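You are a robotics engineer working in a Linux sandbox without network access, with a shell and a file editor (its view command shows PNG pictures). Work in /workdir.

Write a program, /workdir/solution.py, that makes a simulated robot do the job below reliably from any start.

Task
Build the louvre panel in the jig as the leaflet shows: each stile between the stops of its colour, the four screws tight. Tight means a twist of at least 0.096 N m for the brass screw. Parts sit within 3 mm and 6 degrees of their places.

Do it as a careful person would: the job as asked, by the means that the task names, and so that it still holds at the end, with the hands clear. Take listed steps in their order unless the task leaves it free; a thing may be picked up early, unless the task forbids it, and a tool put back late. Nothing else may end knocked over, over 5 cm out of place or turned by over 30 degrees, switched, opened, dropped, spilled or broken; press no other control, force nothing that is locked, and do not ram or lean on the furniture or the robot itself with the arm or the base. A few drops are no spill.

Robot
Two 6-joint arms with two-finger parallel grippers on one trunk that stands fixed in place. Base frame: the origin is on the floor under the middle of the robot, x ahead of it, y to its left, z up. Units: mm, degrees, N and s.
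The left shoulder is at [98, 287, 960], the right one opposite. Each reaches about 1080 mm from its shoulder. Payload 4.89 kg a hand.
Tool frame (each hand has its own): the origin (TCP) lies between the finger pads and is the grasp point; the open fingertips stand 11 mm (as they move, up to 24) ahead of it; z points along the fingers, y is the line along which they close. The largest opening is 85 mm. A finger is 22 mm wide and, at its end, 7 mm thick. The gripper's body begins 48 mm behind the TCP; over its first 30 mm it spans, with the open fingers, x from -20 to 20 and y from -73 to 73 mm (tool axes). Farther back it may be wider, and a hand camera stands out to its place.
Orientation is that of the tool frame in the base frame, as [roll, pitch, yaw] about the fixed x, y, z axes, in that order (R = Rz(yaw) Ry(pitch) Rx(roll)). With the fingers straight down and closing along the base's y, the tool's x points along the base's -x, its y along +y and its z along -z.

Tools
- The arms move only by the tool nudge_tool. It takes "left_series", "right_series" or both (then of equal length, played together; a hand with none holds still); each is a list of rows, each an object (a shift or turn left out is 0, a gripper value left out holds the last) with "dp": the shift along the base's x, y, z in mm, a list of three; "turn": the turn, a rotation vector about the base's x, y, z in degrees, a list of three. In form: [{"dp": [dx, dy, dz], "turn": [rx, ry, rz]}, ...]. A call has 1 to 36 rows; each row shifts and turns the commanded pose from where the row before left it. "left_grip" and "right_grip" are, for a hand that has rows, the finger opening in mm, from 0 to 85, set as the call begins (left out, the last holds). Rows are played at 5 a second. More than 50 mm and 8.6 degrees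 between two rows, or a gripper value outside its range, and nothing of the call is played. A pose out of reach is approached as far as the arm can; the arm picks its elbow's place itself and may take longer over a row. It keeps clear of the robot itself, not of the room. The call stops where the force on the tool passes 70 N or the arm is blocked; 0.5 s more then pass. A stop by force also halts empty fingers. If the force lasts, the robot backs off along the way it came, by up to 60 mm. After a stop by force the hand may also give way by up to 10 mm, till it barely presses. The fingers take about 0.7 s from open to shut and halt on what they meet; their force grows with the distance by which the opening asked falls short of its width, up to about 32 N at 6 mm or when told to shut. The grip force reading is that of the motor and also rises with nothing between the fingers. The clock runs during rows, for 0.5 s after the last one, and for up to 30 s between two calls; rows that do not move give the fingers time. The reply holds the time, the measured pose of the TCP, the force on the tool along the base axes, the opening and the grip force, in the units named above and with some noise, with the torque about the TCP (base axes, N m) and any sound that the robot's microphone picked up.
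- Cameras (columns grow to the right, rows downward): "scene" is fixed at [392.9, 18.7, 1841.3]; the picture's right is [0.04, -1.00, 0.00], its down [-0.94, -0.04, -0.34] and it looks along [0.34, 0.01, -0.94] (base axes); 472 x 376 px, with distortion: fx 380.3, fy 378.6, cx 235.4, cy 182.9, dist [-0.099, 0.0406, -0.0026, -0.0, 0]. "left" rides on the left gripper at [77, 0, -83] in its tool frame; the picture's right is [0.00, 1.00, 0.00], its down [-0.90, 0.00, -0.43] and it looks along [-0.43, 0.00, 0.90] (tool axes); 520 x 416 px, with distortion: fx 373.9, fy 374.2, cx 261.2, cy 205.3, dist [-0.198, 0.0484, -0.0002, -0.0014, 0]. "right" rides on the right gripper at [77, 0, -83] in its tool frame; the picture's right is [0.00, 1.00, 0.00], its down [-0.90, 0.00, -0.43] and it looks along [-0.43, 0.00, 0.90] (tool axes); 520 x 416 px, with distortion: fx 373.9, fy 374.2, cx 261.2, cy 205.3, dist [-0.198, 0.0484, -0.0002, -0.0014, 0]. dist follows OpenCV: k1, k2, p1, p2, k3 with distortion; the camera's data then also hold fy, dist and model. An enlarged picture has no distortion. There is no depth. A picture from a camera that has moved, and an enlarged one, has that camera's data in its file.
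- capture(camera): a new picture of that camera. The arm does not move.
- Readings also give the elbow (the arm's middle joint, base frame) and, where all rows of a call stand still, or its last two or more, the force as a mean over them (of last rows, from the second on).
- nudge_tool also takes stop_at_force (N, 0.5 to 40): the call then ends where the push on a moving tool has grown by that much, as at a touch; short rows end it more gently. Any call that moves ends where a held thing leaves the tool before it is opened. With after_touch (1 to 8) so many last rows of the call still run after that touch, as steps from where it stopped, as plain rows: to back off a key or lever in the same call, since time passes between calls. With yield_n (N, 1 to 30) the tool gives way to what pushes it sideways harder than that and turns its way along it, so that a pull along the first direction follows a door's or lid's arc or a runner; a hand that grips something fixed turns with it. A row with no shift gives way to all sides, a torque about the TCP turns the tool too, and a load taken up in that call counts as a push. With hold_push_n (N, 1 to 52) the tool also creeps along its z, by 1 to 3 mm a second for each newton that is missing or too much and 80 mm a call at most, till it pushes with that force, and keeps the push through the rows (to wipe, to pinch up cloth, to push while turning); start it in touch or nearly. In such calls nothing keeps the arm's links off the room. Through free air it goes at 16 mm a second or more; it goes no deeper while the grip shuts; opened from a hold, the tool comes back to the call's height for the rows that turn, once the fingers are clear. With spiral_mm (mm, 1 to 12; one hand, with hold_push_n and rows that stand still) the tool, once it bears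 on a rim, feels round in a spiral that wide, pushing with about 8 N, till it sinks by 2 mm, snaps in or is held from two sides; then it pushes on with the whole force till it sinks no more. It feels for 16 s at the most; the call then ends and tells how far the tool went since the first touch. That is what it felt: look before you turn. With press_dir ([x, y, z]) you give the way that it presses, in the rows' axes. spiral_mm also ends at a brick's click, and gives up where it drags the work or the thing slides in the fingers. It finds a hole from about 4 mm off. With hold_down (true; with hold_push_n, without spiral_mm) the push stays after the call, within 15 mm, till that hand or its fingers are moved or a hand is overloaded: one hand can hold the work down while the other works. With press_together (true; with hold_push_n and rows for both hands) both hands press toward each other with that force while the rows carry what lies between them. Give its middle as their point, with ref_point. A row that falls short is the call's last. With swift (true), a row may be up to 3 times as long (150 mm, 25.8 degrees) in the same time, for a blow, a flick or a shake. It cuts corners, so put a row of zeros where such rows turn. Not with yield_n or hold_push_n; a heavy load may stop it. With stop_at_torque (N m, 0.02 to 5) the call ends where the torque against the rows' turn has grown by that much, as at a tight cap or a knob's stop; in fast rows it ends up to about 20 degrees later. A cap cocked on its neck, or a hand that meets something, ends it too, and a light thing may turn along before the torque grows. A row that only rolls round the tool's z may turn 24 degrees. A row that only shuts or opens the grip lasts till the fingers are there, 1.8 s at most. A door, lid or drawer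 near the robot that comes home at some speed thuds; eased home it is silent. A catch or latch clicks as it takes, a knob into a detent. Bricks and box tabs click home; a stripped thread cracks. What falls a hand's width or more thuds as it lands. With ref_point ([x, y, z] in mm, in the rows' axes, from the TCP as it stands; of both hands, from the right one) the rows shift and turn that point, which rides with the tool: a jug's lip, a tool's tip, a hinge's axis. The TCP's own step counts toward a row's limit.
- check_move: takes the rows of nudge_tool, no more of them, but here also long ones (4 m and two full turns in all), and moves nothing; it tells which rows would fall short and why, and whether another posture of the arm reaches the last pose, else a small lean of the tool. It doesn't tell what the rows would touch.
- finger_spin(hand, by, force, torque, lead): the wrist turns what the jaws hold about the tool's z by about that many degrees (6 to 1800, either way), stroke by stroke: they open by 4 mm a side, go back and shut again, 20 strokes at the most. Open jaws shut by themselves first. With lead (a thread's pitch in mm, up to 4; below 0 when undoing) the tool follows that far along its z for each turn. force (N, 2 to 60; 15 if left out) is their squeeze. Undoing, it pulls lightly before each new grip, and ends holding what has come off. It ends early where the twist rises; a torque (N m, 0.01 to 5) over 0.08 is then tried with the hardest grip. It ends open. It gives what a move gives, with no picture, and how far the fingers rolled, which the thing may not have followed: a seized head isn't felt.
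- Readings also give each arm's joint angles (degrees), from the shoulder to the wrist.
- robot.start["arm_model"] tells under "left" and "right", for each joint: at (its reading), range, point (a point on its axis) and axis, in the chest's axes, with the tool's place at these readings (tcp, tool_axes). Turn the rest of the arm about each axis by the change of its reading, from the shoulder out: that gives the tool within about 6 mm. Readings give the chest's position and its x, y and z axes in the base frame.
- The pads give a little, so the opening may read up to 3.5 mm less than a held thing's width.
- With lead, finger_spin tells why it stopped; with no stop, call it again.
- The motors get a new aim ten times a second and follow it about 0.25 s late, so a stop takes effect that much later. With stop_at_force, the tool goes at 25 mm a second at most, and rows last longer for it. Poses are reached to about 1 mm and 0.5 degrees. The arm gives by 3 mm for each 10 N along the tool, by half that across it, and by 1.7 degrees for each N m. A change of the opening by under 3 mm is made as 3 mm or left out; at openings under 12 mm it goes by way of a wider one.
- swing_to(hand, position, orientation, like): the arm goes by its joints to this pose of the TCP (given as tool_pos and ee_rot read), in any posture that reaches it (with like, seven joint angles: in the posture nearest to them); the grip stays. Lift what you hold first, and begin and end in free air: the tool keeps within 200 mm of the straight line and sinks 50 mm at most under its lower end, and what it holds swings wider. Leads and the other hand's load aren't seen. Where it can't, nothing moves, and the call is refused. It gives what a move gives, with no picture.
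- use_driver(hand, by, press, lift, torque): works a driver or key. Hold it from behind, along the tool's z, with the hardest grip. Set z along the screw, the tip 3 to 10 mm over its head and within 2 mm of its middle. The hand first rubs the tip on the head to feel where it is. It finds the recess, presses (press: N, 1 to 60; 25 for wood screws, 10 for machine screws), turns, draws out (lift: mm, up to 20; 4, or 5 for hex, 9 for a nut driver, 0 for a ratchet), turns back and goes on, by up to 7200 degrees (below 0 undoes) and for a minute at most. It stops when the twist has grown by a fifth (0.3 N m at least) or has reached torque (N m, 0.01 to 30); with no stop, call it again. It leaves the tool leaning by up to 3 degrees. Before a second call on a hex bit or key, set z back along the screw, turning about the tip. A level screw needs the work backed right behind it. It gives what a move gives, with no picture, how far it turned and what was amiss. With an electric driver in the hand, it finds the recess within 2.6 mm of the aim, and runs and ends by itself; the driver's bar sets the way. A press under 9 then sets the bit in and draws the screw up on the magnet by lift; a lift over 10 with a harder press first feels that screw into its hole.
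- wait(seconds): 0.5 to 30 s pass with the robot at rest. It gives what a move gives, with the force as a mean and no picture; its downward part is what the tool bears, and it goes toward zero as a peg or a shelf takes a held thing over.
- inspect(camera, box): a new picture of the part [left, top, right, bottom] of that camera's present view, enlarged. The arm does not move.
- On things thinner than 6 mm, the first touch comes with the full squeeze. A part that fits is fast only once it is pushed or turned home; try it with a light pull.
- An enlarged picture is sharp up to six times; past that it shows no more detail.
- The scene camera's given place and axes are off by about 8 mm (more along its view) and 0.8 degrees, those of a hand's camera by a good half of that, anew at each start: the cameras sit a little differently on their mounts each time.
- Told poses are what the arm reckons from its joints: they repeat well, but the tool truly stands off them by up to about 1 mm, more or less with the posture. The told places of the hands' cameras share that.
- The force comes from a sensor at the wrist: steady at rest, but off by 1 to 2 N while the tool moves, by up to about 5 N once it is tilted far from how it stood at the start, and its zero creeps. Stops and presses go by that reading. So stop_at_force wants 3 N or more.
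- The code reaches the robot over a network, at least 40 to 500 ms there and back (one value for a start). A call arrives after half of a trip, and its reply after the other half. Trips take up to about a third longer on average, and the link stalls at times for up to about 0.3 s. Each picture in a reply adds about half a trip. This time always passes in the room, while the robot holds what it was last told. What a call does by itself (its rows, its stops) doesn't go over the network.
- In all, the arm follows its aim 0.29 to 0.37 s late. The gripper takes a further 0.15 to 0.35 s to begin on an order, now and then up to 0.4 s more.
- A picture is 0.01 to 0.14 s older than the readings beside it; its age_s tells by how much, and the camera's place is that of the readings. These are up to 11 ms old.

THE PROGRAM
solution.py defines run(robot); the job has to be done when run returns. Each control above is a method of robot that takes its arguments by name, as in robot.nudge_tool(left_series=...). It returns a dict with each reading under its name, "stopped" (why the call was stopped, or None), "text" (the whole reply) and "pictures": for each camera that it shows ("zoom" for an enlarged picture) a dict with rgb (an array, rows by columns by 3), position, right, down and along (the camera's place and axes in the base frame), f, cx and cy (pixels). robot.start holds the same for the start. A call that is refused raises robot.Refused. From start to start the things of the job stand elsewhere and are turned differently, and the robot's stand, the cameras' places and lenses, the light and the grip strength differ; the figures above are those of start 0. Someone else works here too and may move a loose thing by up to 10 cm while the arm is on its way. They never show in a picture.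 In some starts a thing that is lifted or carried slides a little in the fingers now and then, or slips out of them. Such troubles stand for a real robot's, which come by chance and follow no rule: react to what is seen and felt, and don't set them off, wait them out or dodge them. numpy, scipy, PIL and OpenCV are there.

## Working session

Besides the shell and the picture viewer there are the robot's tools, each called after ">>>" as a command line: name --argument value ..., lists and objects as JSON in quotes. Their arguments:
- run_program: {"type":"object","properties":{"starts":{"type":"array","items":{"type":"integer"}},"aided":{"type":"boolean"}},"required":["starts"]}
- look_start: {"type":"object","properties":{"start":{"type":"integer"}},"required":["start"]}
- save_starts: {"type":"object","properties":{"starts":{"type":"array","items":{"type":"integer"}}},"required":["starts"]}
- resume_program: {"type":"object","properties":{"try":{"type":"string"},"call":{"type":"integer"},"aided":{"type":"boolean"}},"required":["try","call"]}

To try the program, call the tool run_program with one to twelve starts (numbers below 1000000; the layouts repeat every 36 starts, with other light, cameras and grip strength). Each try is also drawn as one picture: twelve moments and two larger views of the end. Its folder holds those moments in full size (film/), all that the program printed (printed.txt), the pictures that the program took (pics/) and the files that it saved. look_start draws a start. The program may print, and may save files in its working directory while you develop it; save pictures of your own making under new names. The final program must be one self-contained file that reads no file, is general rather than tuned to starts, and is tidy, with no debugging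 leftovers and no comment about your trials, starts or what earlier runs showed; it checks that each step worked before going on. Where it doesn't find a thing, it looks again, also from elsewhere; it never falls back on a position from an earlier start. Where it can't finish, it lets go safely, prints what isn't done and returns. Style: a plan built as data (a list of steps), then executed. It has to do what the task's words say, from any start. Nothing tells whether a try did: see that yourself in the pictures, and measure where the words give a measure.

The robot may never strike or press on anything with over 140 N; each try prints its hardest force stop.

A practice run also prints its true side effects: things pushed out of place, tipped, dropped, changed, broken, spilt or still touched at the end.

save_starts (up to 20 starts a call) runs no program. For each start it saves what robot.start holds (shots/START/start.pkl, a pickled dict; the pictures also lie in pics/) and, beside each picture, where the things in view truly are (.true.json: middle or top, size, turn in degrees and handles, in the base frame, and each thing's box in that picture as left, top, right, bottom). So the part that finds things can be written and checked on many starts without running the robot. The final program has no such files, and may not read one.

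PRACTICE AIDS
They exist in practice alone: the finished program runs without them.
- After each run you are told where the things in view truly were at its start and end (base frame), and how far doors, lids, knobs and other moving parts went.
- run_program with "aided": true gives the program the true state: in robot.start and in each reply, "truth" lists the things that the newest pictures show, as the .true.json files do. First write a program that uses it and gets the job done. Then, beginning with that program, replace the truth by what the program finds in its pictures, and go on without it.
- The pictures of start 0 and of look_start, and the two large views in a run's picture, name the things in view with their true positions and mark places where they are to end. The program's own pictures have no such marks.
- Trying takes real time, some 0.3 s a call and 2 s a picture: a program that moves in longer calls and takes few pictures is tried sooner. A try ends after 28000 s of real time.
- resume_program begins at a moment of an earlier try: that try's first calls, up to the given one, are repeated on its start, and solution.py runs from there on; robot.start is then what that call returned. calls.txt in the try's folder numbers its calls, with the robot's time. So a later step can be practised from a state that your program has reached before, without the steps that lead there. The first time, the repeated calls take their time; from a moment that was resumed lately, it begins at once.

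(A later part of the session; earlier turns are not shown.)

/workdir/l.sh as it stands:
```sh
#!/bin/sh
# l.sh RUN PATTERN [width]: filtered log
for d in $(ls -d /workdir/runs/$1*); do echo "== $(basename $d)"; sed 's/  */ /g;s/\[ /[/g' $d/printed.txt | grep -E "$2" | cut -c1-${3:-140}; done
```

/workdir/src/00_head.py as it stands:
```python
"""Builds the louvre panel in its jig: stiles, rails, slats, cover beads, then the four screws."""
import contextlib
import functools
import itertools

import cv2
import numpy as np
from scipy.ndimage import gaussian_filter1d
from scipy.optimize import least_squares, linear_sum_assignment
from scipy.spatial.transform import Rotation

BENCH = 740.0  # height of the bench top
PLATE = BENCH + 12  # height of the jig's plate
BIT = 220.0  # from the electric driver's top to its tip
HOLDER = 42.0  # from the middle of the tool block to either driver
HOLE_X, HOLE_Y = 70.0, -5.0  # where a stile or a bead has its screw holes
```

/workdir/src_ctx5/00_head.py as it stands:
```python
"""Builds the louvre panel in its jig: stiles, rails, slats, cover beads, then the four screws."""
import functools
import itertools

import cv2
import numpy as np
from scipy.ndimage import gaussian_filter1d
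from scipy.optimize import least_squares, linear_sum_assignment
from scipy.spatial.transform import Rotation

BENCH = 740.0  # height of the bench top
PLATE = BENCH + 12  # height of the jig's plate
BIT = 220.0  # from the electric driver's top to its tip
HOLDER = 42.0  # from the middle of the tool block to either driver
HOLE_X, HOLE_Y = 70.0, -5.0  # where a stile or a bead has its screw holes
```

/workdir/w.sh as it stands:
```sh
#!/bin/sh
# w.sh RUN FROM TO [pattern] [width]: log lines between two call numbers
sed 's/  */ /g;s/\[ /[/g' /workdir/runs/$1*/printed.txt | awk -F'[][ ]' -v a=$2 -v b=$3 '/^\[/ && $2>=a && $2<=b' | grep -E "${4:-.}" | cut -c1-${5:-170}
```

```bash
cd /workdir && cat src/55_woodwork.py
```

```text
# ---------------------------------------------------------------- picking up and setting down

def grasp_pose(width, low, offset, tilt, flip):
    """The tool's pose in a part's frame: across its y, leaning along it, the pads' lowest corner at height low."""
    lean = np.radians(tilt)
    anchor = shift(offset, 0, low + 8 * np.cos(lean) + 11 * abs(np.sin(lean)))
    return anchor @ turn(z=flip) @ turn(y=-tilt) @ FINGERS_DOWN @ shift(z=8 - fingertip(width))


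def bar_grasps(shape, T, depths, offsets, tilts, lean=0):
    """(cost, width, grasp) options across a bar that lies at this pose; the first depths and offsets are liked best."""
    R = upright(T)
    _, width, height = np.abs(shape.size @ R[:3, :3]).round()
    depths = [height - 0.9, height - 3] if height < 12 else depths
    return [(abs(tilt - lean) / 8 + abs(abs(offset) - abs(offsets[0])) / 12 + 2.5 * rank, width,
             R @ turn(z=flip) @ grasp_pose(width, height / 2 - depth, offset, tilt, 0))
            for rank, depth in enumerate(depths) for flip in (0, 180) for tilt in tilts for offset in offsets]


def choose_grasp(hand, name, options, seats, rise=60.0, T=None, limit=NO_WAY):
    """Of (cost, width, grasp) options, the best one where the part is, or at T, and at some seat: (width, opening, grasp)."""
    best, T = (limit, None), hand.world.poses[name] if T is None else T
    skip = (name, "bench") if kind_of(name).shape is SCREW else (name,)
    for width in sorted({option[1] for option in options}):
        costs, _, grasps = (np.array(part) for part in zip(*[option for option in options if option[1] == width]))
        if len(seats):
            costs = costs + np.min([hand.price(seat @ grasps, width + 4, skip, rise) for seat in seats], 0)
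        for snag in hand.world.snags:
            off = inverse(snag) @ T @ grasps
            costs = costs + 8 * (np.linalg.norm(off[:, :3, 3], axis=1) < 15) * (1 + (np.trace(off, 0, 1, 2) > 3.95))
        for spare, extra in ((10, 0.0), (5, 1.5)):
            total = costs + extra + hand.price(T @ grasps, width + spare, skip, rise)
            if total.min() < best[0]:
                best = total.min(), (width, width + spare, grasps[total.argmin()])
    note("grasp", name, best[0], *(best[1] or ()))  # dev
    return best[1]


def way_out(tool):
    """The steepest way up between the pads of a tool at this pose."""
    across = tool[:3, 1]
    return unit((0, 0, 1.001) - across * across[2])


def between_pads(measured, grasp):
    """A load's pose in the tool frame: as measured, but square and midway between the pads."""
    (x, _, z), (_, pitch, _) = difference(inverse(grasp), measured)
    return moved(inverse(grasp), (x, 0, z), (0, pitch, 0))


def take(hand, name, choice, slack, rise=60.0, touch=False):
    """Grips a thing as chosen, after a last look from above, and lifts it.

    With touch, the thing is small: the fingers feel for the bench first, and it may turn between them."""
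    if choice is None:
        raise Trouble(f"there is no way to grip the {name}")
    world, (width, opening, grasp) = hand.world, choice
    up = way_out(world.poses[name] @ grasp)
    hand.travel(moved(world.poses[name] @ grasp, rise * up), opening)
    view = hand.look()
    keep("hover " + name, view, T=world.poses[name])  # dev
    if not world.refit(name, [view], slack):
        world.snags.append(world.poses[name] @ grasp)
        raise Trouble(f"the {name} does not show where it was")
    goal = world.poses[name] @ grasp
    hand.settle(moved(goal, np.round(rise * up)))
    if not hand.slide((4 * touch - rise) * up, 6.0) and touch:
        hand.slide((0, 0, -7), 3.0, 1.0)
    if distance(hand.pose, goal)[0] < 3.2:
        hand.grip(0)
    note("gripped", hand.gap, hand.force, np.r_[difference(goal, hand.pose)])  # dev
    if not (3.0 if touch else width - 3.5) < hand.gap < width + 3.5:
        world.snags.append(goal)
        hand.grip(max(opening, hand.gap + 5))
        hand.line(moved(hand.aim, rise * up), 15)
        raise Trouble(f"the fingers did not close on the {name}")
    hand.held, hand.load = name, (world.shapes[name], between_pads(inverse(hand.pose) @ world.poses[name], grasp))
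    world.drop(name)
    world.lost.pop(name, None)
    if hand.line(above(hand.aim, 15), 5) or hand.line(above(hand.aim, rise - 15), 15):
        raise Trouble(f"the {name} did not come up")


def fit_slid(hand, tool, views, slack):
    """The fit of a hand's load, with its tool at this pose. If need be, it is sought further down between the pads."""
    shape, held = hand.load
    best = Fit(shape, tool @ held, views, slack)
    if min(best.share, best.support) < 0.7:
        pinch, enough = tool @ shift(z=fingertip(hand.gap) - 5), best.share + best.support + 0.25
        for sag, swing in itertools.product(np.arange(5) * slack[2], (0, -8, 8, -16, 16)):
            T = moved(pinch, -sag * way_out(tool), swing * tool[:3, 1]) @ inverse(pinch) @ tool @ held
            fit = Fit(shape, T, views, slack)
            if fit.share + fit.support > enough:
                best, enough = fit, fit.share + fit.support + 0.05
    return best


def check_load(hand, view, slack):
    """Brings the load's pose in the fingers up to date from a view of the hand's own camera."""
    shape, held = hand.load
    fit = fit_slid(hand, view.tool, [view], slack)
    keep("load " + hand.held, view, T=fit.pose)  # dev
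    note("load", hand.gap, fit.share, fit.support, np.r_[difference(view.tool @ held, fit.pose)])  # dev
    if fit.share < 0.5:
        raise Trouble(f"the {hand.held} has shifted in the fingers")
    hand.load = shape, inverse(view.tool) @ fit.pose
    view.blinds[1] = shape, fit.pose


def best_seat(hand, seats, rise=60.0):
    """The number of the seat that the hand reaches best with its load."""
    prices = hand.price(np.array(seats) @ inverse(hand.load[1]), hand.gap + 4, rise=rise)
    if prices.min() >= NO_WAY:
        raise Trouble(f"the {hand.held} cannot be brought to its place as it is held")
    return prices.argmin()


def lower(hand, goal, mouth):
    """Lowers the load to the goal's height, most gently between the two heights of mouth. Tells how far short it stays.

    A part that is caught at one end turns in the fingers at a light push, so a twist ends the descent too."""
    stages = (mouth[0], 6.0, 3.0), (mouth[1], 3.5, 0.5), (5, 6.0, 3.0), (-4, 6.0, 1.0)
    idle, before, short = hand.torque, np.inf, hand.pose[2, 3] - goal[2, 3]
    while 1.0 < short < before - 1.2 and np.linalg.norm(hand.torque - idle) < 0.25:
        height, force, step = next(stage for stage in stages if short > stage[0] + 2)
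        met = hand.slide((0, 0, height - short), force, step)
        before, short = short, hand.pose[2, 3] - goal[2, 3]
        note("down", met, hand.force, hand.torque - idle, np.r_[difference(goal, hand.pose)])  # dev
    return short


def leave(hand, rise=60.0):
    """Lets go of the load where it stands, and draws the fingers off it."""
    shape, held = hand.load
    hand.world.put(hand.held, shape, hand.pose @ held)
    hand.release(hand.gap + 6)
    hand.line(moved(hand.aim, rise * way_out(hand.aim)), 15)


def set_down(hand, rest):
    """Sets the load down gently at a pose."""
    goal = rest @ inverse(hand.load[1])
    hand.travel(above(goal, 60))
    if not hand.slide((0, 0, -52), 4.0):
        hand.slide((0, 0, -14), 3.0, 1.0)
    note("set down", hand.held, hand.force, goal, np.r_[difference(goal, hand.pose)])  # dev
    leave(hand)


# ---------------------------------------------------------------- stiles, rails and beads

GRIP_SLACK = (1.5, 3, 1, 0.3, 0.3, 1)
LOAD_SLACK = (6, 0.4, 5, 0.4, 6, 0.4)
SEARCH = [(0, 0), (-1, 0), (1, 0), (0, 1), (0, -1), (0, 0), (-2, 0), (2, 0)]  # the shifts tried where a part does not go in


def woodwork_grasps(shape, T, depths=(25, 18, 12)):
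    return bar_grasps(shape, T, depths, np.array([0, -1, 1, -2, 2, -3, 3]) * 0.08 * shape.size[0], range(-40, 41, 8))


def lay_aside(shop, name, seats=()):
    """Lays a part on a free spot from where it can be brought to one of the seats.

    One that does not lie the right way up is set down on an edge, so that it tips over onto its next face."""
    hand, world, shape = shop.right, shop.world, kind_of(name).shape
    T = world.poses[name] if hand.held != name else FINGERS_DOWN @ hand.load[1]
    R = upright(T)
    length, width, height = np.abs(shape.size @ R[:3, :3])
    tipping = R[2, 2] < 0.5
    spots = shop.free_spots(length, width + 30 * tipping)
    if hand.held != name:
        take(hand, name, choose_grasp(hand, name, woodwork_grasps(shape, T, (10,) if tipping else (18, 12)), ()), GRIP_SLACK)
    tilt = tipping * (np.degrees(np.arctan2(width, height)) + 7)
    lift = (width * np.sin(np.radians(tilt)) + height * np.cos(np.radians(tilt))) / 2
    rolls = [side * tilt for side in (-1, 1) if (turn(x=90 * side) @ inverse(R))[2, 2] > -0.5] if tipping else [0]
    rests = np.array([spot @ flat(0, 0, lift, yaw) @ turn(x=roll) @ inverse(R) for spot in spots for yaw in (0, 180) for roll in rolls])
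    if not len(rests):
        raise Trouble(f"there is no room on the bench for the {name}")
    prices = hand.price(rests @ inverse(hand.load[1]), hand.gap + 6) + np.linspace(0, 3, len(rests))
    rests = rests[np.argsort(prices)]
    if len(seats) and not tipping:
        options = woodwork_grasps(shape, np.eye(4), (18,))
        tried = rests[::max(1, len(rests) // 60)][:40]
        rests = list(itertools.islice((T for T in tried if choose_grasp(hand, name, options, seats, T=T)), 3)) or rests
    set_down(hand, rests[best_seat(hand, rests[:3])])
    if tipping:
        world.lost[name] = world.poses.pop(name)


def pick_woodwork(shop, name, seats):
    hand = shop.right
    for _ in range(4):
        T = shop.locate(hand, name, shop.survey_woodwork)
        choice = choose_grasp(hand, name, woodwork_grasps(kind_of(name).shape, T), seats) if upright(T)[2, 2] > 0.5 else None
        if choice is not None:
            return take(hand, name, choice, GRIP_SLACK)
        lay_aside(shop, name, seats)
    raise Trouble(f"the {name} does not come to lie where it can be taken")


def clear_jig(shop):
    """Looks for the woodwork, and moves what lies on the jig to the bench."""
    hand, world = shop.right, shop.world
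    if hand.held:
        lay_aside(shop, hand.held)
    overview = shop.survey_woodwork()
    for name in WOODWORK:
        if name not in world.poses:
            shop.hunt(hand, name, overview)
    for name in WOODWORK:
        if np.all(np.abs(apply(inverse(hand.jig) @ world.poses[name], world.shapes[name].skin)[:, :2]) < (118, 150), 1).any():
            shop.locate(hand, name, shop.survey_woodwork)
            lay_aside(shop, name)
    shop.jig_cleared = True


def between_stiles(shop, y, z):
    """The pose midway between the stiles as they lie, at y along the panel and z over the plate."""
    near, far = (apply(shop.world.poses[name], (x, 5, 0))[:2] for name, x in (("red stile", -y), ("blue stile", y)))
    return flat(*(near + far) / 2, PLATE + z, np.degrees(np.arctan2(*(far - near)[::-1])))


def stile_seats(shop, side):
    return [shop.right.jig @ flat(90 * side, 0, 18, 90 * side)]


def rail_seats(shop, side):
    return [between_stiles(shop, 120 * side, 18) @ turn(z=flip) for flip in (0, 180)]


def bead_seats(shop, side):
    return [shop.world.poses["blue stile" if side > 0 else "red stile"] @ shift(z=22)]


def view_panel(shop, y=0.0, stiles=True):
    """Looks down on the panel at y and, unless told not to, brings the stiles' poses up to date."""
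    view = shop.right.look_at(shop.spot(0, y, 30), 300)
    keep("panel", view)  # dev
    for name in sorted(shop.seated & {"red stile", "blue stile"}) if stiles else ():
        shop.world.refit(name, [view], (2, 1, 2, 0.2, 0.2, 0.5))
    return view


def panel_offset(shop, view):
    """How far off its known place the panel shows from here. What the hand holds shows just as far off."""
    world, offsets = shop.world, [(np.inf, np.zeros(3))]
    for name in ("red stile", "blue stile"):
        fit = Fit(world.shapes[name], world.poses[name], [view], (2, 1.5, 2, 0.3, 0.3, 0.2), world.things(skip=(name,)))
        note("offset", name, fit.share, fit.spread, difference(world.poses[name], fit.pose)[0])  # dev
        if fit.share > 0.6:
            offsets.append((fit.spread[0], difference(world.poses[name], fit.pose)[0]))
    return shift(*min(offsets, key=lambda offset: offset[0])[1])


def snug_down(hand, goal, out, mouth):
    """Lowers a stile or a bead a little inboard, then brings it against the jig's outer stops. Tells how far short it stays."""
    hand.settle(above(moved(goal, -2 * out), hand.pose[2, 3] - goal[2, 3]))
    short = lower(hand, goal, mouth)
    if short > 4.5:
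        return short
    hand.line(above(hand.aim, 2), 2)
    hand.slide(5 * out, 3.0, 0.5)
    note("against", hand.force, np.r_[difference(goal, hand.pose)])  # dev
    return lower(hand, goal, mouth)


def miss_of(T, seat, reach):
    """How far a part's two ends, so far from its middle, are off their places."""
    ends = [(-reach, 0, 0), (reach, 0, 0)]
    return apply(T, ends) - apply(seat, ends)


def fit_woodwork(shop, name, seats_of, side):
    hand, world = shop.right, shop.world
    shop.park(shop.left)
    if hand.held:
        lay_aside(shop, hand.held)
    pick_woodwork(shop, name, seats_of(shop, side))
    way = best_seat(hand, seats_of(shop, side))
    seat = seats_of(shop, side)[way]
    along, out = seat[:3, 0], -seat[:3, 1]
    for dx, dy in SEARCH:
        hand.travel(above(seat @ inverse(hand.load[1]), 62))
        view = hand.look()
        check_load(hand, view, LOAD_SLACK)
        best_seat(hand, [seat])
        if seats_of is rail_seats:
            goal = panel_offset(shop, view) @ seat @ shift(dx, dy) @ inverse(hand.load[1])
            hand.settle(above(goal, 62))
            short = lower(hand, goal, (39, 28))
        else:
            goal = seat @ shift(1.5 * dx - shop.misses.get(name, 0.0), dy) @ inverse(hand.load[1])
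            short = snug_down(hand, goal, out, (46, 38) if seats_of is stile_seats else (11, 4))
        if short < 2.2:
            break
        hand.line(above(hand.aim, 62 - short), 10)
    else:
        raise Trouble(f"the {name} does not go down into its place")
    leave(hand)
    view = view_panel(shop, stiles=seats_of is not bead_seats)
    if not world.refit(name, [view], (4, 3, 2, 0.5, 1, 1.5)):
        raise Trouble(f"the {name} is not to be seen in its place")
    miss = miss_of(world.poses[name], seats_of(shop, side)[way], HOLE_X)
    note("MISS", name, miss.ravel())  # dev
    allowed = 1.5 + 0.15 * shop.tries if seats_of is bead_seats else 2.3
    if abs(miss.mean(0) @ along) > allowed or np.abs(miss).max() > 2.5:
        shop.misses[name] = shop.misses.get(name, 0.0) + np.clip(0.7 * miss.mean(0) @ along, -1, 1)
        raise Trouble(f"the {name} is not quite in its place")
    shop.seated.add(name)
```

```bash
cd /workdir && ls runs/039*/ | head -80; ls runs/039*/pics | tail -20; cat show.py; cat src/20_shapes.py | sed -n '/DRIVER\|HOLDER\|SOCKET\|TOOL_BLOCK\|BIT/p'
```

```text
calls.txt
ck_17.pkl
ck_18.pkl
ck_19.pkl
ck_20.pkl
ck_21.pkl
ck_22.pkl
ck_23.pkl
film
film.png
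pics
printed.txt
replies.txt
solution.py
v0709_hole_0.pkl
v0712_block_1.pkl
v0715_hover_screw_2_2.pkl
v0723_load_screw_2_3.pkl
v0730_stood_4.pkl
v0734_hole_5.pkl
v0737_block_6.pkl
v0740_survey_7.pkl
v0743_lying_8.pkl
v0747_hover_screw_3_9.pkl
v0762_lying_10.pkl
v0765_hover_screw_3_11.pkl
v0781_lying_12.pkl
v0784_hover_screw_3_13.pkl
v0796_load_screw_3_14.pkl
v0803_stood_15.pkl
v0807_hole_16.pkl
v0810_survey_17.pkl
v0813_lying_18.pkl
v0816_hover_screw_4_19.pkl
v0830_lying_20.pkl
v0833_hover_screw_4_21.pkl
v0846_hole_22.pkl
v0852_survey_23.pkl
v0852_survey_24.pkl
v0858_survey_25.pkl
v0865_hole_26.pkl
v0871_survey_27.pkl
v0871_survey_28.pkl
v0877_survey_29.pkl
v0880_lying_30.pkl
v0883_hover_screw_4_31.pkl
v0897_lying_32.pkl
v0906_hole_33.pkl
v0912_survey_34.pkl
v0912_survey_35.pkl
v0918_block_36.pkl
v0921_survey_37.pkl
v0924_lying_38.pkl
v0927_hover_screw_4_39.pkl
v0939_load_screw_4_40.pkl
v0947_stood_41.pkl
v0951_pre_driver_42.pkl
v0954_hover_driver_43.pkl
v0965_load_driver_44.pkl
v0973_sight_45.pkl
v0973_sight_46.pkl
v0994_load_driver_47.pkl
v1002_sight_48.pkl
v1002_sight_49.pkl
v1022_load_driver_50.pkl
v1031_sight_51.pkl
v1031_sight_52.pkl
v1051_load_driver_53.pkl
v1060_sight_54.pkl
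v1060_sight_55.pkl
v1079_socket_56.pkl
v1082_load_driver_57.pkl
v1092_socket_58.pkl
v1095_load_driver_59.pkl
v1109_socket_60.pkl
v1112_load_driver_61.pkl
v1123_socket_62.pkl
v1126_load_driver_63.pkl
965_left.json
965_left.png
968_scene.json
968_scene.png
974_left.json
974_left.png
977_left.json
977_left.png
980_left.json
980_left.png
983_left.json
983_left.png
986_left.json
986_left.png
989_left.json
989_left.png
992_left.json
992_left.png
995_left.json
995_left.png
from dev import *
fs=sorted(f for a in sys.argv[3:] for f in glob.glob('runs/'+a))
save([label(kept(f).rgb if f.endswith('pkl') else np.array(Image.open(f).convert('RGB')),os.path.basename(f)[:-4]) for f in fs],int(sys.argv[1]),scale=float(sys.argv[2]))
    boxes = [[(-21, 21), (-21, 21), (-108, 0)], [(-13, 13), (-34, 34), (-146, -108)], [(-3, 3), (-3, 3), (-BIT, -146)]]
COMB, DRIVER, SCREW_BLOCK, TOOL_BLOCK = comb_shape(), driver_shape(), plain_block(190, 32, 15), plain_block(190, 70, 70)
HOLE, SOCKET = ring(3), ring(5.2)  # in a bead, in the tool block
```

```bash
cd /workdir && python3 show.py 3 1.0 '039*/v1079*' '039*/v1082*' '039*/v1095*' '039*/v1112*' '039*/v0965*' '039*/v1051*'; sed -n '/^def driver_shape/,/^HOLE/p' src/20_shapes.py; grep -n "BIT\b\|HOLDER" src/00_head.py src/20_shapes.py src/35*
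```

```text
def driver_shape():
    """The electric driver, upright, with the middle of the cross on its top at the origin."""
    edges = []
    for s in (-1, 1):
        edges += loop([(21 * s, -13, -94), (21 * s, 13, -94), (21 * s, 13, -30), (21 * s, -13, -30)])
        for swap in (slice(None), slice(None, None, -1)):
            strokes = [((1.1 * s, t * 1.1), (1.1 * s, t * 5)) for t in (-1, 1)] + [((5 * s, -1.1), (5 * s, 1.1))]
            edges += [((*a[swap], 0), (*b[swap], 0)) for a, b in strokes]
    boxes = [[(-21, 21), (-21, 21), (-108, 0)], [(-13, 13), (-34, 34), (-146, -108)], [(-3, 3), (-3, 3), (-BIT, -146)]]
    return Rounded(edges, boxes, piece=6.0)


def fingertip(gap):
    """How far the fingertips stand ahead of the TCP at this opening."""
    return np.sqrt(57.15 ** 2 - (gap / 2 - 6.1) ** 2) - 32.75


def gripper_shape(gap):
    """The pads' outline and the boxes of fingers and links, in the tool frame."""
    tip, half = fingertip(gap), gap / 2
    edges, boxes = [], []
    for s in (-1, 1):
        inner, outer = (half + 0.15) * s, (half + 6.7) * s
        edges += [((-11, inner, tip - 34), (-11, inner, tip - 5)), ((11, outer, tip - 12), (11, outer, tip - 4)),
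                  ((10, inner, tip - 3.3), (10, outer, tip - 3.3))]
        boxes += [[(-10.9, 10.9), (inner, outer), (tip - 38, tip - 4.5)],
                  [(-7, 7), (inner, outer), (tip - 38, tip)],
                  [(-7, 7), (inner, (half + 14) * s), (tip - 45, tip - 9)],
                  [(-20, 20), ((half + 1) * s, (half + 17) * s), (tip - 70, tip - 36)],
                  [(-15, 15), (inner, (half + 38) * s), (tip - 70, tip - 38)]]
    return Shape(edges, boxes, piece=4.0)


STILE = {"red": stile_shape(1), "blue": stile_shape(-1)}
RAIL, BEAD, SLAT, JIG = rail_shape(), bead_shape(), slat_shape(), jig_shape()
COMB, DRIVER, SCREW_BLOCK, TOOL_BLOCK = comb_shape(), driver_shape(), plain_block(190, 32, 15), plain_block(190, 70, 70)
SCREW = Turned([(1.8, -12), (2.4, -11), (2.4, 8.1), (4.65, 8.15), (4.65, 10.7), (3.7, 12)], 2.5)
TIP = Turned([(0.7, 0), (2.9, 6), (3, 60)], 4.0)  # the driver's bit
HOLE, SOCKET = ring(3), ring(5.2)  # in a bead, in the tool block
src/00_head.py:14:BIT = 220.0  # from the electric driver's top to its tip
src/00_head.py:15:HOLDER = 42.0  # from the middle of the tool block to either driver
src/20_shapes.py:207:    boxes = [[(-21, 21), (-21, 21), (-108, 0)], [(-13, 13), (-34, 34), (-146, -108)], [(-3, 3), (-3, 3), (-BIT, -146)]]
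```

View /workdir/pics/s.png

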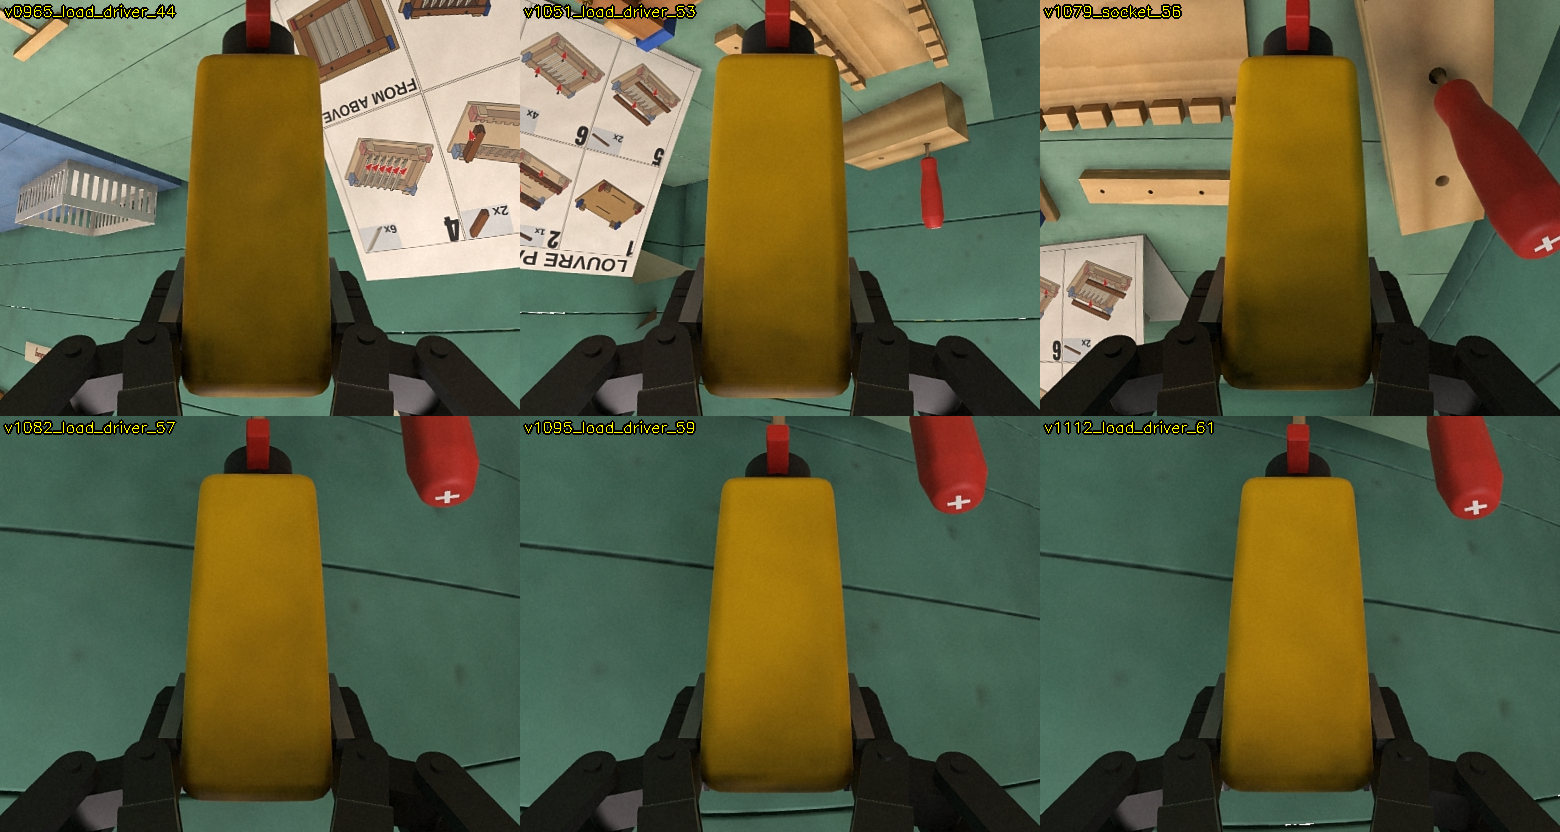

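```bash
cd /workdir && ./l.sh '03[59]' ' sight | socket |load 4[12]' 110 | awk '/^==/ || /sight/ || /socket/ {print; p=$0; next} {if (p ~ /socket/) print; p=$0}' | head -70
```

```text
== 035_start104
[278 551] sight [-1.19 0.65 0.02] -0.18
[320 640] sight [-0.5 0.12 -0.1 ] 0.04
[361 727] sight [-1.04 -0.06 0.03] -0.22
[406 817] sight [-0.76 -0.86 0.02] -0.14
[415 828] sight [0.36 0.55 -0.54] -0.07
[423 838] sight [0.14 -0.46 -0. ] -0.65
[466 926] sight [-0.11 0.48 -0.06] 0.11
[509 1015] sight [-0.33 0.93 -0.1 ] 0.06
[947 1858] sight 0.65 [2.27 2.08 -220.86] [0.29 0.37 0.65 0.57 0.46 0. ] 0.83 [0.67 0.85 0.17]
[982 1926] sight 0.65 [0.7 0.71 -220.12] [0.26 0.35 0.75 0.54 0.41 0. ] 0.75 [0.64 0.81 0.16]
[1007 1974] sight 0.77 [1.63 1.1 -220.56] [0.24 0.32 0.7 0.5 0.37 0. ] 0.92 [0.84 0.94 0.1 ]
[1037 2040] sight 0.79 [1.54 0.83 -220.42] [0.24 0.32 0.75 0.55 0.42 0. ] 0.86 [0.17 1.43 -0.54]
== 035_start105
[211 435] sight [0.27 0.8 -0.12] 0.01
[220 447] sight [-0.44 0.52 -0.95] -0.56
[231 463] sight [-0.11 -0.01 -0.09] -0.84
[240 475] sight [0.57 0.36 -0.95] -0.67
[289 576] sight [0.08 -0.33 -0.14] -0.26
[333 672] sight [0.46 -0.21 -0.2 ] -0.47
[376 768] sight [0.92 0.24 -0.2 ] -0.25
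[420 866] sight [0.29 -0.5 -0.19] -0.13
[463 960] sight [-0.7 -1.01 -0.19] -0.19
[472 973] sight [0.23 0.78 -0.76] -0.14
[1071 2144] sight 0.68 [-2.2 0.96 -219.98] [0.24 0.34 0.56 0.53 0.39 0. ] 0.71 [0.14 -0.24 0.37]
== 035_start73
[242 456] sight [0.18 0.01 0.47] -0.19
[285 540] sight [-0.15 0.29 -0.07] -0.36
[293 549] sight [0.04 0.58 -1.01] -0.34
[303 559] sight [0.64 -0.46 0.03] -0.26
[347 645] sight [0.93 0.07 -0.02] -0.18
[355 655] sight [3.08 0.25 0.15] -0.32
[363 663] sight [-5.31 -0.45 0.52] -0.28
[373 674] sight [-8.64 -0.03 0.54] -0.33
[415 760] sight [0.24 0.23 -0.09] -0.22
[458 845] sight [0.52 0.27 0.26] -0.23
[502 930] sight [0.15 0.51 0.02] 0.09
[859 1563] sight 0.73 [2.4 -1.08 -220.27] [0.22 0.3 0.7 0.57 0.45 0. ] 0.90 [0.11 -1. -0.52]
[886 1610] sight 0.79 [1.98 -1.49 -219.97] [0.23 0.37 0.69 0.55 0.35 0. ] 0.91 [0.89 -1.41 -0.08]
[914 1662] sight 0.86 [3.25 -0.22 -219.78] [0.26 0.35 0.69 0.54 0.4 0. ] 0.96 [-0.13 -1.09 -0.6 ]
== 035_start75
[238 465] sight [0.8 0.63 0.3 ] -0.68
[282 556] sight [-0.01 1.29 0.35] -0.23
[291 568] sight [0.6 0.55 -0.68] -0.36
[337 660] sight [-0.04 1.61 0.63] -0.28
[348 674] sight [0.84 -0.36 -0.79] -0.13
[358 687] sight [-0.47 1.03 0.04] -0.07
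[398 774] sight [0.14 1.32 0.22] -0.37
[442 864] sight [0.24 0.82 0.49] -0.36
[488 958] sight [0.72 0.47 0.37] 0.01
[845 1644] sight 0.67 [2.39 -0.31 -219.84] [0.23 0.32 0.56 0.54 0.4 0. ] 0.83 [0.28 -0.91 0.04]
[872 1696] sight 0.70 [2.11 -0.47 -220.02] [0.24 0.32 0.58 0.49 0.36 0. ] 0.90 [0.19 -0.73 -0.23]
[899 1749] sight 0.79 [1.78 -0.7 -221.04] [0.26 0.34 0.55 0.5 0.39 0. ] 0.90 [0.07 -0.82 -0.34]
== 035_start88
[207 410] sight [-0.23 -0.12 0.1 ] -0.43
[248 493] sight [-1.07 -1.11 0.09] -0.31
[291 579] sight [-0.57 -0.4 0.04] -0.06
[333 662] sight [-0.4 -0.43 0.15] -0.17
[379 750] sight [-0.43 -0.22 -0.03] -0.34
[425 839] sight [0.04 -1.02 0.09] -0.12
[717 1348] sight 0.69 [2.64 0.44 -219.95] [0.23 0.31 0.6 0.52 0.41 0. ] 0.91 [0.46 -0.05 0.09]
[748 1412] sight 0.78 [2.52 0.29 -220.13] [0.23 0.32 0.78 0.49 0.37 0. ] 0.71 [0.04 -0.43 -0.67]
[778 1474] sight 0.75 [1.87 0.58 -219.77] [0.27 0.35 0.65 0.52 0.4 0. ] 1.00 [0.03 -0.45 -0.13]
[810 1540] sight 0.74 [3.6 0.98 -220.01] [0.29 0.38 0.63 0.56 0.44 0. ] 0.90 [0.31 -0.13 0.02]
[831 1588] socket 1.00 [-1.38 -4.76 -0. ]
[834 1596] load 42.00 0.98 0.93 [-0.07 -0.24 0.56 0.49 -0.12 0.07]
[847 1620] socket 1.00 [-1.32 -4.43 -0. ]
[850 1626] load 42.00 0.94 0.73 [-0.76 -1.4 -0.64 1.94 -0.99 0.21]
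== 035_start89
[206 370] sight [-0.52 -0.58 0.09] -0.48
```

```bash
cd /workdir && ./w.sh 039 731 948 'grasp|gripped|LEANT|TROUBLE|set down|lying|refit screw|load|DONE|screw down|STANDS' 190
```

```text
[731 1510] DONE 16 stand screw 2 in its hole tries 0 cpu 0.91
[737 1523] refit screw block 0.99 0.97 <[904. 214.5 740. ] r[-0. 0. 89.7]> [-0.09 0.34 0. -0. -0. -0.06]
[743 1535] lying [1. 1019. 277. 743.]
[743 1535] grasp screw 3 100.00
[743 1535] grasp screw 3 14
[743 1535] grasp screw 3 8.78 24.00 34.00 <[-20.7 -10.4 2.5] r[94.7 -5.2 137.8]>
[745 1549] LEANT ['the left forearm leant on something, up to 5 N'] <[1010. 273.5 794.5] r[-179.5 -48.6 26.1]>
[747 1550] refit screw 3 0.98 0.93 <[1018.7 276.8 743.4] r[3.7 83. -60. ]> [-0.55 -0.56 0.03 -0. 0. 0. ]
[750 1555] LEANT ['the left forearm leant on something, up to 4 N'] <[1008.2 272.8 768.2] r[-179.5 -48.6 26.1]>
[751 1558] LEANT ['the left forearm leant on something, up to 4 N'] <[1008.4 272.3 763.4] r[-179.7 -48.6 26.2]>
[752 1560] gripped 4.00 [1.12 -0.38 2.89] [-1.08 -0.31 0.06 0.33 -0.11 0.21]
[757 1574] set down screw 3 [0.7 1.5 2.2] <[842.8 319.5 764.4] r[180. -48.2 60. ]> [0.71 0.16 0.33 -0.01 0.08 -0.23]
[762 1585] lying [0.9 845. 340. 743. ] [0.42 863. 331. 744. ]
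[762 1585] grasp screw 3 100.00
[762 1585] grasp screw 3 14
[762 1585] grasp screw 3 7.40 24.00 34.00 <[-21.4 -8.9 2.6] r[-95. 4.9 -46.2]>
[765 1594] refit screw 3 1.00 0.98 <[845.4 341.5 743.4] r[2.5 83. -30. ]> [0. 1.05 -0.06 -0.07 0.04 0.62]
[771 1605] gripped 24.10 [0.93 1.47 2.58] [-0.62 0.17 -0.09 0.08 -0.06 -0.14]
[776 1617] set down screw 3 [1.7 0.5 1.7] <[740.7 325. 764.9] r[180. 44.1 -150. ]> [-0.36 -0.09 -0.19 0.05 -0.09 0.1 ]
[781 1627] lying [0.97 748. 329. 743. ] [0.47 738. 343. 744. ]
[781 1627] grasp screw 3 4.28 9.00 19.00 <[-17.5 0. 24.1] r[180. 31. 180.]>
[784 1632] refit screw 3 1.00 0.99 <[747.6 328.2 743.4] r[-0.4 83. -60. ]> [-0.36 -0.51 0.03 -0. 0. 0. ]
[790 1643] gripped 8.90 [0.96 3.79 -0.37] [-0.34 0.63 -0.35 0.02 -0.04 0.13]
[796 1655] load 8.90 0.97 0.87 [-0.05 0.07 -0.16 0.27 -0.3 -0. ]
[799 1663] screw down 0 0 [1.7 -1.6 0.4] [-0.46 -1.06 0.43 -0.12 0.38 -0.02]
[803 1667] STANDS screw 3 0.96 1.00 [0.45 -0.96 0.29] 0.27
[804 1669] DONE 17 stand screw 3 in its hole tries 0 cpu 9.12
[813 1686] lying [0.98 925. 95. 743. ]
[813 1686] grasp screw 4 100.00
[813 1686] grasp screw 4 14
[813 1686] grasp screw 4 3.80 24.00 34.00 <[-21.8 -0.6 2.7] r[-96.9 1. -82.1]>
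[816 1698] refit screw 4 0.91 0.86 <[926. 94.2 743.4] r[-6.9 83. -150. ]> [0.57 -1.08 0.01 0.07 0.04 0.64]
[820 1706] gripped 24.40 [0.97 0.09 1.79] [-0.61 -0.14 -0.15 0.17 -0.3 -0.23]
[825 1718] set down screw 4 [1.4 0.3 0.7] <[868.2 90.3 765.2] r[180. 8. 105.]> [0.23 -0.3 -0.34 0.11 0.13 0.09]
[830 1731] lying [1. 868. 90. 743.] [0.44 851. 82. 744. ]
[830 1731] grasp screw 4 100.00
[830 1731] grasp screw 4 1.50 9.00 19.00 <[-20.1 -0. 13.9] r[-180. -79. -0.]>
[833 1738] refit screw 4 1.00 1.00 <[869.4 89.6 743.3] r[0. 83. -165.]> [0.93 -0.53 -0.09 -0. -0. -0.01]
[836 1744] gripped 19.10 [1.8 2. 0.1] [0.16 0.59 3.62 0.07 0.12 0.13]
[839 1748] TROUBLE stand screw 4 in its hole the fingers did not close on the screw 4 None None
[846 1761] STANDS screw 4 0.29 0.00 [0.6 -0.09 0. ] 0.16
[859 1784] TROUBLE stand screw 4 in its hole the left hand finds no place to look from None None
[865 1795] STANDS screw 4 0.25 0.00 [0.38 -0.84 0.03] 0.24
[880 1826] lying [1. 868. 90. 743.] [0.35 849. 87. 743. ]
[880 1826] grasp screw 4 100.00
[880 1826] grasp screw 4 11.32 9.00 19.00 <[-21.7 -0. 14. ] r[180. -63. -0.]>
[883 1834] refit screw 4 0.89 0.75 <[869.5 89.7 743.3] r[0.1 83. -165. ]> [1.44 -0.51 -0.15 0. 0. 0.04]
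[887 1842] gripped 8.90 [1.53 0.24 0.93] [0.08 0.01 1.15 0.01 0. -0.08]
[892 1856] set down screw 4 [1.2 1.1 1. ] <[785.6 348.7 767.8] r[-180. 20. -105.]> [0.46 -1.09 0.18 0.17 0.25 -0.1 ]
[897 1863] lying [0.96 789. 359. 743. ] [0.46 790. 374. 743. ]
[897 1863] grasp screw 4 2.78 9.00 19.00 <[-15.2 0. 26.3] r[180. 23. 180.]>
[900 1874] TROUBLE stand screw 4 in its hole the left hand was held up on its way None None
[906 1884] STANDS screw 4 0.31 0.00 [-0.34 -0.61 0.02] 0.19
[918 1908] refit screw block 0.98 0.96 <[904.1 214.2 740. ] r[-0. -0. 89.8]> [0.5 0.11 0. -0. -0. 0.02]
[924 1921] lying [1. 788. 357. 743.]
[924 1921] grasp screw 4 3.54 9.00 19.00 <[-16.4 0. 25.2] r[180. 27. 180.]>
[927 1926] refit screw 4 0.99 0.95 <[788.3 356.5 743.4] r[-0.4 83. -105. ]> [0.17 -0.47 0.05 0.01 0.05 0.4 ]
[933 1937] gripped 8.90 [1.51 2.41 0.72] [0.83 -0.16 -0.17 -0.22 -0.05 0.15]
[939 1949] load 8.90 0.90 0.80 [-0.12 -0.34 -0.45 -1.6 -0.59 -0. ]
[943 1957] screw down 0 0 [1.8 -0.6 1.1] [-0.32 -0.5 0.49 -0.14 -0.09 0.25]
[947 1962] STANDS screw 4 0.93 0.92 [0.5 -0.12 0.25] 0.18
[948 1964] DONE 18 stand screw 4 in its hole tries 3 cpu 37.78
```

```bash
cd /workdir && grep -nE '^\[?(745|834|835|836|898|899|900)\b' runs/039*/replies.txt | cut -c1-900; head -c 300 runs/039*/replies.txt; cat devlib.py
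```

```text
20:[745] {'left_series': 11, 'left_grip': 34.0} | clock: 1548.6 ; left_tool_pos: [1010.0, 273.5, 794.5] ; left_ee_rot: [-179.5, -48.6, 26.1] ; left_ft_force: [1.3, -0.1, 1.3] ; left_torque: [0.02, 0.2, 0.14] ; left_finger_gap: 34.3 ; left_gripper_force: 0.1 ; left_joint angles: [6.8, 71.8, 0.0, 50.0, 165.2, 114.4, -156.8] ; left_elbow: [460.0, 366.0, 1092.9] ; right_tool_pos: [519.9, -399.9, 1079.3] ; right_ee_rot: [179.9, -0.1, -179.9] ; right_ft_force: [-0.1, -0.3, -0.5] ; right_torque: [0.03, -0.03, -0.05] ; right_finger_gap: 84.8 ; right_gripper_force: 0.1 ; right_joint angles: [-14.4, -6.2, 0.0, 105.1, 98.8, 90.0, -14.5] ; right_elbow: [16.8, -402.0, 1382.9] ; left joints allow a turn about the tool's z of: [10.0, -330.0] ; the left forearm leant on something, up to 5 N ; chest position: [-0.0, -0.1, 959.9] ; chest axes: [[1.0, 0.0001, 0.0001], [-0.0001, 1.0, 0.0001], [-0.0001, -0.0
82:[834] {'left_series': 1} | clock: 1740.4 ; left_tool_pos: [858.4, 86.9, 795.4] ; left_ee_rot: [180.0, 3.9, -164.9] ; left_ft_force: [1.3, 0.2, 0.1] ; left_torque: [-0.03, 0.17, 0.02] ; left_finger_gap: 19.1 ; left_gripper_force: 0.1 ; left_joint angles: [14.3, 61.3, 0.0, 48.5, 113.3, 92.0, 29.4] ; left_elbow: [419.9, 321.0, 1163.8] ; right_tool_pos: [519.8, -400.0, 1079.4] ; right_ee_rot: [-180.0, -0.1, -179.9] ; right_ft_force: [0.4, -0.3, -0.7] ; right_torque: [0.04, 0.04, -0.08] ; right_finger_gap: 84.8 ; right_gripper_force: 0.0 ; right_joint angles: [-14.4, -6.2, 0.0, 105.1, 98.8, 90.0, -14.6] ; right_elbow: [17.0, -402.0, 1383.1] ; left joints allow a turn about the tool's z of: [200.0, -140.0] ; chest position: [-0.0, 0.0, 959.9] ; chest axes: [[1.0, 0.0, 0.0], [0.0, 1.0, 0.0], [0.0, 0.0, 1.0]]
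83:[835] {'left_series': 7, 'stop_at_force': 6.0} | clock: 1742.8 ; left_tool_pos: [858.6, 86.7, 769.6] ; left_ee_rot: [180.0, 3.9, -164.9] ; left_ft_force: [1.6, 1.2, 0.7] ; left_torque: [-0.1, 0.21, 0.02] ; left_finger_gap: 19.1 ; left_gripper_force: 0.0 ; left_joint angles: [14.3, 63.0, 0.0, 49.1, 115.5, 92.0, 29.4] ; left_elbow: [424.9, 319.9, 1152.8] ; right_tool_pos: [519.8, -400.0, 1079.4] ; right_ee_rot: [179.9, -0.1, -179.9] ; right_ft_force: [0.0, 0.1, -0.7] ; right_torque: [0.0, -0.02, -0.08] ; right_finger_gap: 84.8 ; right_gripper_force: 0.1 ; right_joint angles: [-14.4, -6.2, 0.0, 105.1, 98.8, 90.0, -14.6] ; right_elbow: [17.0, -402.0, 1383.1] ; left joints allow a turn about the tool's z of: [200.0, -140.0] ; chest position: [-0.0, 0.0, 959.9] ; chest axes: [[1.0, 0.0, 0.0], [0.0, 1.0, 0.0], [0.0, 0.0, 1.0]]
84:[836] {'left_series': 7, 'stop_at_force': 3.0} | clock: 1744.5 ; left_tool_pos: [858.6, 87.3, 768.6] ; left_ee_rot: [179.9, 3.9, -164.9] ; left_ft_force: [1.8, 2.0, 0.1] ; left_torque: [-0.13, 0.21, 0.02] ; left_finger_gap: 19.1 ; left_gripper_force: 0.0 ; left_joint angles: [14.3, 63.1, 0.0, 49.2, 115.7, 92.0, 29.3] ; left_elbow: [425.9, 319.9, 1151.9] ; right_tool_pos: [519.8, -400.0, 1079.4] ; right_ee_rot: [-180.0, -0.1, -179.9] ; right_ft_force: [-0.3, 0.1, -0.6] ; right_torque: [0.0, -0.05, -0.08] ; right_finger_gap: 84.8 ; right_gripper_force: 0.1 ; right_joint angles: [-14.4, -6.2, 0.0, 105.1, 98.8, 90.0, -14.6] ; right_elbow: [17.0, -402.0, 1383.1] ; left joints allow a turn about the tool's z of: [200.0, -140.0] ; chest position: [-0.0, 0.0, 959.9] ; chest axes: [[1.0, 0.0, 0.0], [0.0, 1.0, 0.0], [0.0, 0.0, 1.0]] ; stopped in row 4 (left hand): the force on the tool changed 
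114:[898] {'left_series': 32, 'left_grip': 19.0} | clock: 1871.4 ; left_tool_pos: [768.3, 324.9, 816.9] ; left_ee_rot: [-179.5, -58.8, 73.3] ; left_ft_force: [1.3, 2.4, 1.1] ; left_torque: [-0.25, 0.14, 0.14] ; left_finger_gap: 18.8 ; left_gripper_force: 0.1 ; left_joint angles: [13.5, 51.9, 0.0, 85.2, 141.4, 148.7, -95.3] ; left_elbow: [384.0, 334.9, 1221.9] ; left hand out of reach, approached as far as the arm can: row 31 (row 31: the arm would meet the robot's body; short by 17.0 mm and 1.0 degrees) ; right_tool_pos: [520.2, -399.9, 1079.5] ; right_ee_rot: [-180.0, -0.1, -179.9] ; right_ft_force: [0.9, 0.1, -0.7] ; right_torque: [-0.01, 0.14, -0.08] ; right_finger_gap: 84.8 ; right_gripper_force: 0.1 ; right_joint angles: [-14.4, -6.2, 0.0, 105.1, 98.8, 90.0, -14.6] ; right_elbow: [16.9, -402.2, 1382.1] ; left joints allow a turn about the tool's z of: [80.0, -270.0] ; chest position
115:[899] {'left_series': 5} | clock: 1873.5 ; left_tool_pos: [764.1, 323.4, 825.8] ; left_ee_rot: [149.2, -45.3, 114.7] ; left_ft_force: [1.8, 2.5, 0.9] ; left_torque: [-0.26, 0.18, 0.16] ; left_finger_gap: 18.8 ; left_gripper_force: 0.1 ; left_joint angles: [12.5, 48.7, 0.0, 85.7, 138.1, 142.8, -67.7] ; left_elbow: [370.0, 344.1, 1240.0] ; right_tool_pos: [520.1, -399.9, 1079.6] ; right_ee_rot: [-180.0, -0.1, -179.9] ; right_ft_force: [0.6, -0.2, -0.7] ; right_torque: [0.03, 0.1, -0.07] ; right_finger_gap: 84.8 ; right_gripper_force: 0.1 ; right_joint angles: [-14.4, -6.2, 0.0, 105.1, 98.8, 90.0, -14.6] ; right_elbow: [16.9, -402.2, 1382.1] ; left joints allow a turn about the tool's z of: [100.0, -240.0] ; chest position: [-0.0, 0.0, 959.9] ; chest axes: [[1.0, 0.0, 0.0], [0.0, 1.0, 0.0], [0.0, 0.0, 1.0]]
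[707] {'left_series': 24, 'left_grip': 85.0} | clock: 1467.5 ; left_tool_pos: [903.4, 0.9, 855.4] ; left_ee_rot: [179.8, -15.4, -57.8] ; left_ft_force: [1.7, -0.1, 0.0] ; left_torque: [0.01, 0.18, -0.05] ; left_finger_gap: 85.1 ; left_gripper_force: 0.0 ; left_joint angles: [15.6, 67.2, 0.0, 31.0, 1

import pickle,time,traceback,os
np.set_printoptions(precision=2,suppress=True,linewidth=200)
CALLS=[0];CLOCK=[0];LOG=[]
class Spy:
    def __init__(s,r): s._r=r;s.start=r.start;s.Refused=r.Refused;s.truth=r.start.get('truth')
    def __getattr__(s,n):
        f=getattr(s._r,n)
        def g(**k):
            r=f(**k);CALLS[0]+=1;CLOCK[0]=r.get('clock',CLOCK[0])
            if r.get('truth'): s.truth=r['truth']
            if n=='nudge_tool': open('replies.txt','a').write('[%d] %s | %s\n'%(CALLS[0],{a:(len(b) if 'series' in a else b) for a,b in k.items()},str(r.get('text')).replace('\n',' ; ')))
            for key in r:
                if 'sound' in key or 'heard' in key: note('SOUND',r[key])
            if r.get('stopped') and 'stop_at_force' not in k: note('STOP',n,r['stopped'])
            return r
        return g
SPY=[]
def note(*a):
    if a[0]=='TROUBLE': SPY[0].capture(camera='scene')
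    print('[%d %.0f]'%(CALLS[0],CLOCK[0]),*[pp(x) for x in a])
def pp(x):
    if isinstance(x,np.ndarray) and x.shape==(4,4): return '<%s r%s>'%(x[:3,3].round(1),Rotation.from_matrix(x[:3,:3]).as_euler('xyz',degrees=True).round(1))
    if isinstance(x,(float,np.floating)): return '%.2f'%x
    return x
def keep(tag,view,**k):
    v=View.__new__(View);v.__dict__.update(view.__dict__);v.rgb=np.clip(view.rgb,0,255).astype(np.uint8);v.smooth=None
    v.blinds=[(s.__dict__,T) for s,T in view.blinds]
    pickle.dump((v.__dict__,k),open('v%04d_%s_%d.pkl'%(CALLS[0],tag.replace(' ','_'),len(LOG)),'wb'));LOG.append(0)
def named(s):
    for k,v in [*globals().items(),*(('STILE["%s"]'%k,v) for k,v in STILE.items())]:
        if v is s: return k
    return s.__dict__
def unnamed(v):
    if isinstance(v,str): return eval(v)
    s=Shape.__new__(Shape);s.__dict__.update(v);return s
def checkpoint(job,tag):
    d=dict(calls=CALLS[0],poses=job.world.poses,lost=job.world.lost,shapes={k:named(v) for k,v in job.world.shapes.items()},
        hands={h.side:dict(mount=h.mount,tint=h.tint,aim=h.aim,jig=h.jig,held=h.held,pose=h.pose,gap=h.gap,load=h.load and (named(h.load[0]),h.load[1])) for h in(job.left,job.right)},
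        job={k:v for k,v in job.__dict__.items() if k not in('robot','world','left','right')})
    pickle.dump(d,open('ck_%s.pkl'%tag,'wb'))
def restore(job,path):
    d=pickle.load(open(path,'rb'));CALLS[0]=d['calls'];job.world.poses=d['poses'];job.world.lost=d.get('lost',{});job.jig_cleared=True
    for k,v in d['shapes'].items(): job.world.shapes[k]=unnamed(v)
    for h in(job.left,job.right):
        h.__dict__.update(d['hands'][h.side])
        if h.load: h.load=unnamed(h.load[0]),h.load[1]
    job.__dict__.update(d['job'])
def run(robot):
    SPY.append(Spy(robot));shop=Shop(SPY[0]);first=0;t0=time.process_time()
    global LAST
    if RESUMES:
        _,path,first,LAST=min(RESUMES,key=lambda r:abs(r[0]-robot.start['clock']));restore(shop,path);note('resumed',path)
    if RESUME: restore(shop,RESUME[0]);first=RESUME[1]
    try:
        for number,step in list(enumerate(PLAN))[first:LAST]:
            if number in SKIP: continue
            STEP[0]=number;ok=attempt(shop,*step)
            if not ok:
                note('FAILED',number,step[0])
                if not GO_ON or number<5 or shop.left.held or shop.right.held: break
                shop.world.drop(step[2] if len(step)>2 else '')
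            shop.right.rest();checkpoint(shop,'%02d'%(number+1));note('DONE',number,step[0],'tries',shop.tries,'cpu',time.process_time()-t0)
        else: note('ALL DONE')
    except Exception: traceback.print_exc(file=__import__('sys').stdout)
    print(' '*3000)
STEP=[0];DROPS={};RNG=np.random.default_rng(1)
_play=Hand.play
def chaos_play(self,poses,grip=None,**k):
    "dev only: lets the load fall during a travel. DROPS: step -> list of (travel count with load, share of the way)"
    todo=DROPS.get(STEP[0])
    if todo and self.held and not k and sys._getframe(1).f_code.co_name=='travel' and len(poses)>3:
        n,share=todo[0]
        if n>0: todo[0]=(n-1,share)
        else:
            todo.pop(0);c=max(2,int(len(poses)*share));held=self.held
            if c>2: _play(self,poses[:c-2])
            self.held=None;_play(self,poses[c-2:c+1],self.gap+16);note('CHAOS drop',held,self.pose@self.load[1]);_play(self,[self.aim]*2);_play(self,[self.aim]*5,0);self.held=held
            self.mind_load();return True
    return _play(self,poses,grip,**k)
Hand.play=chaos_play
import sys
RESUMES=();RESUME=None;LAST=99;SKIP=();GO_ON=False
```

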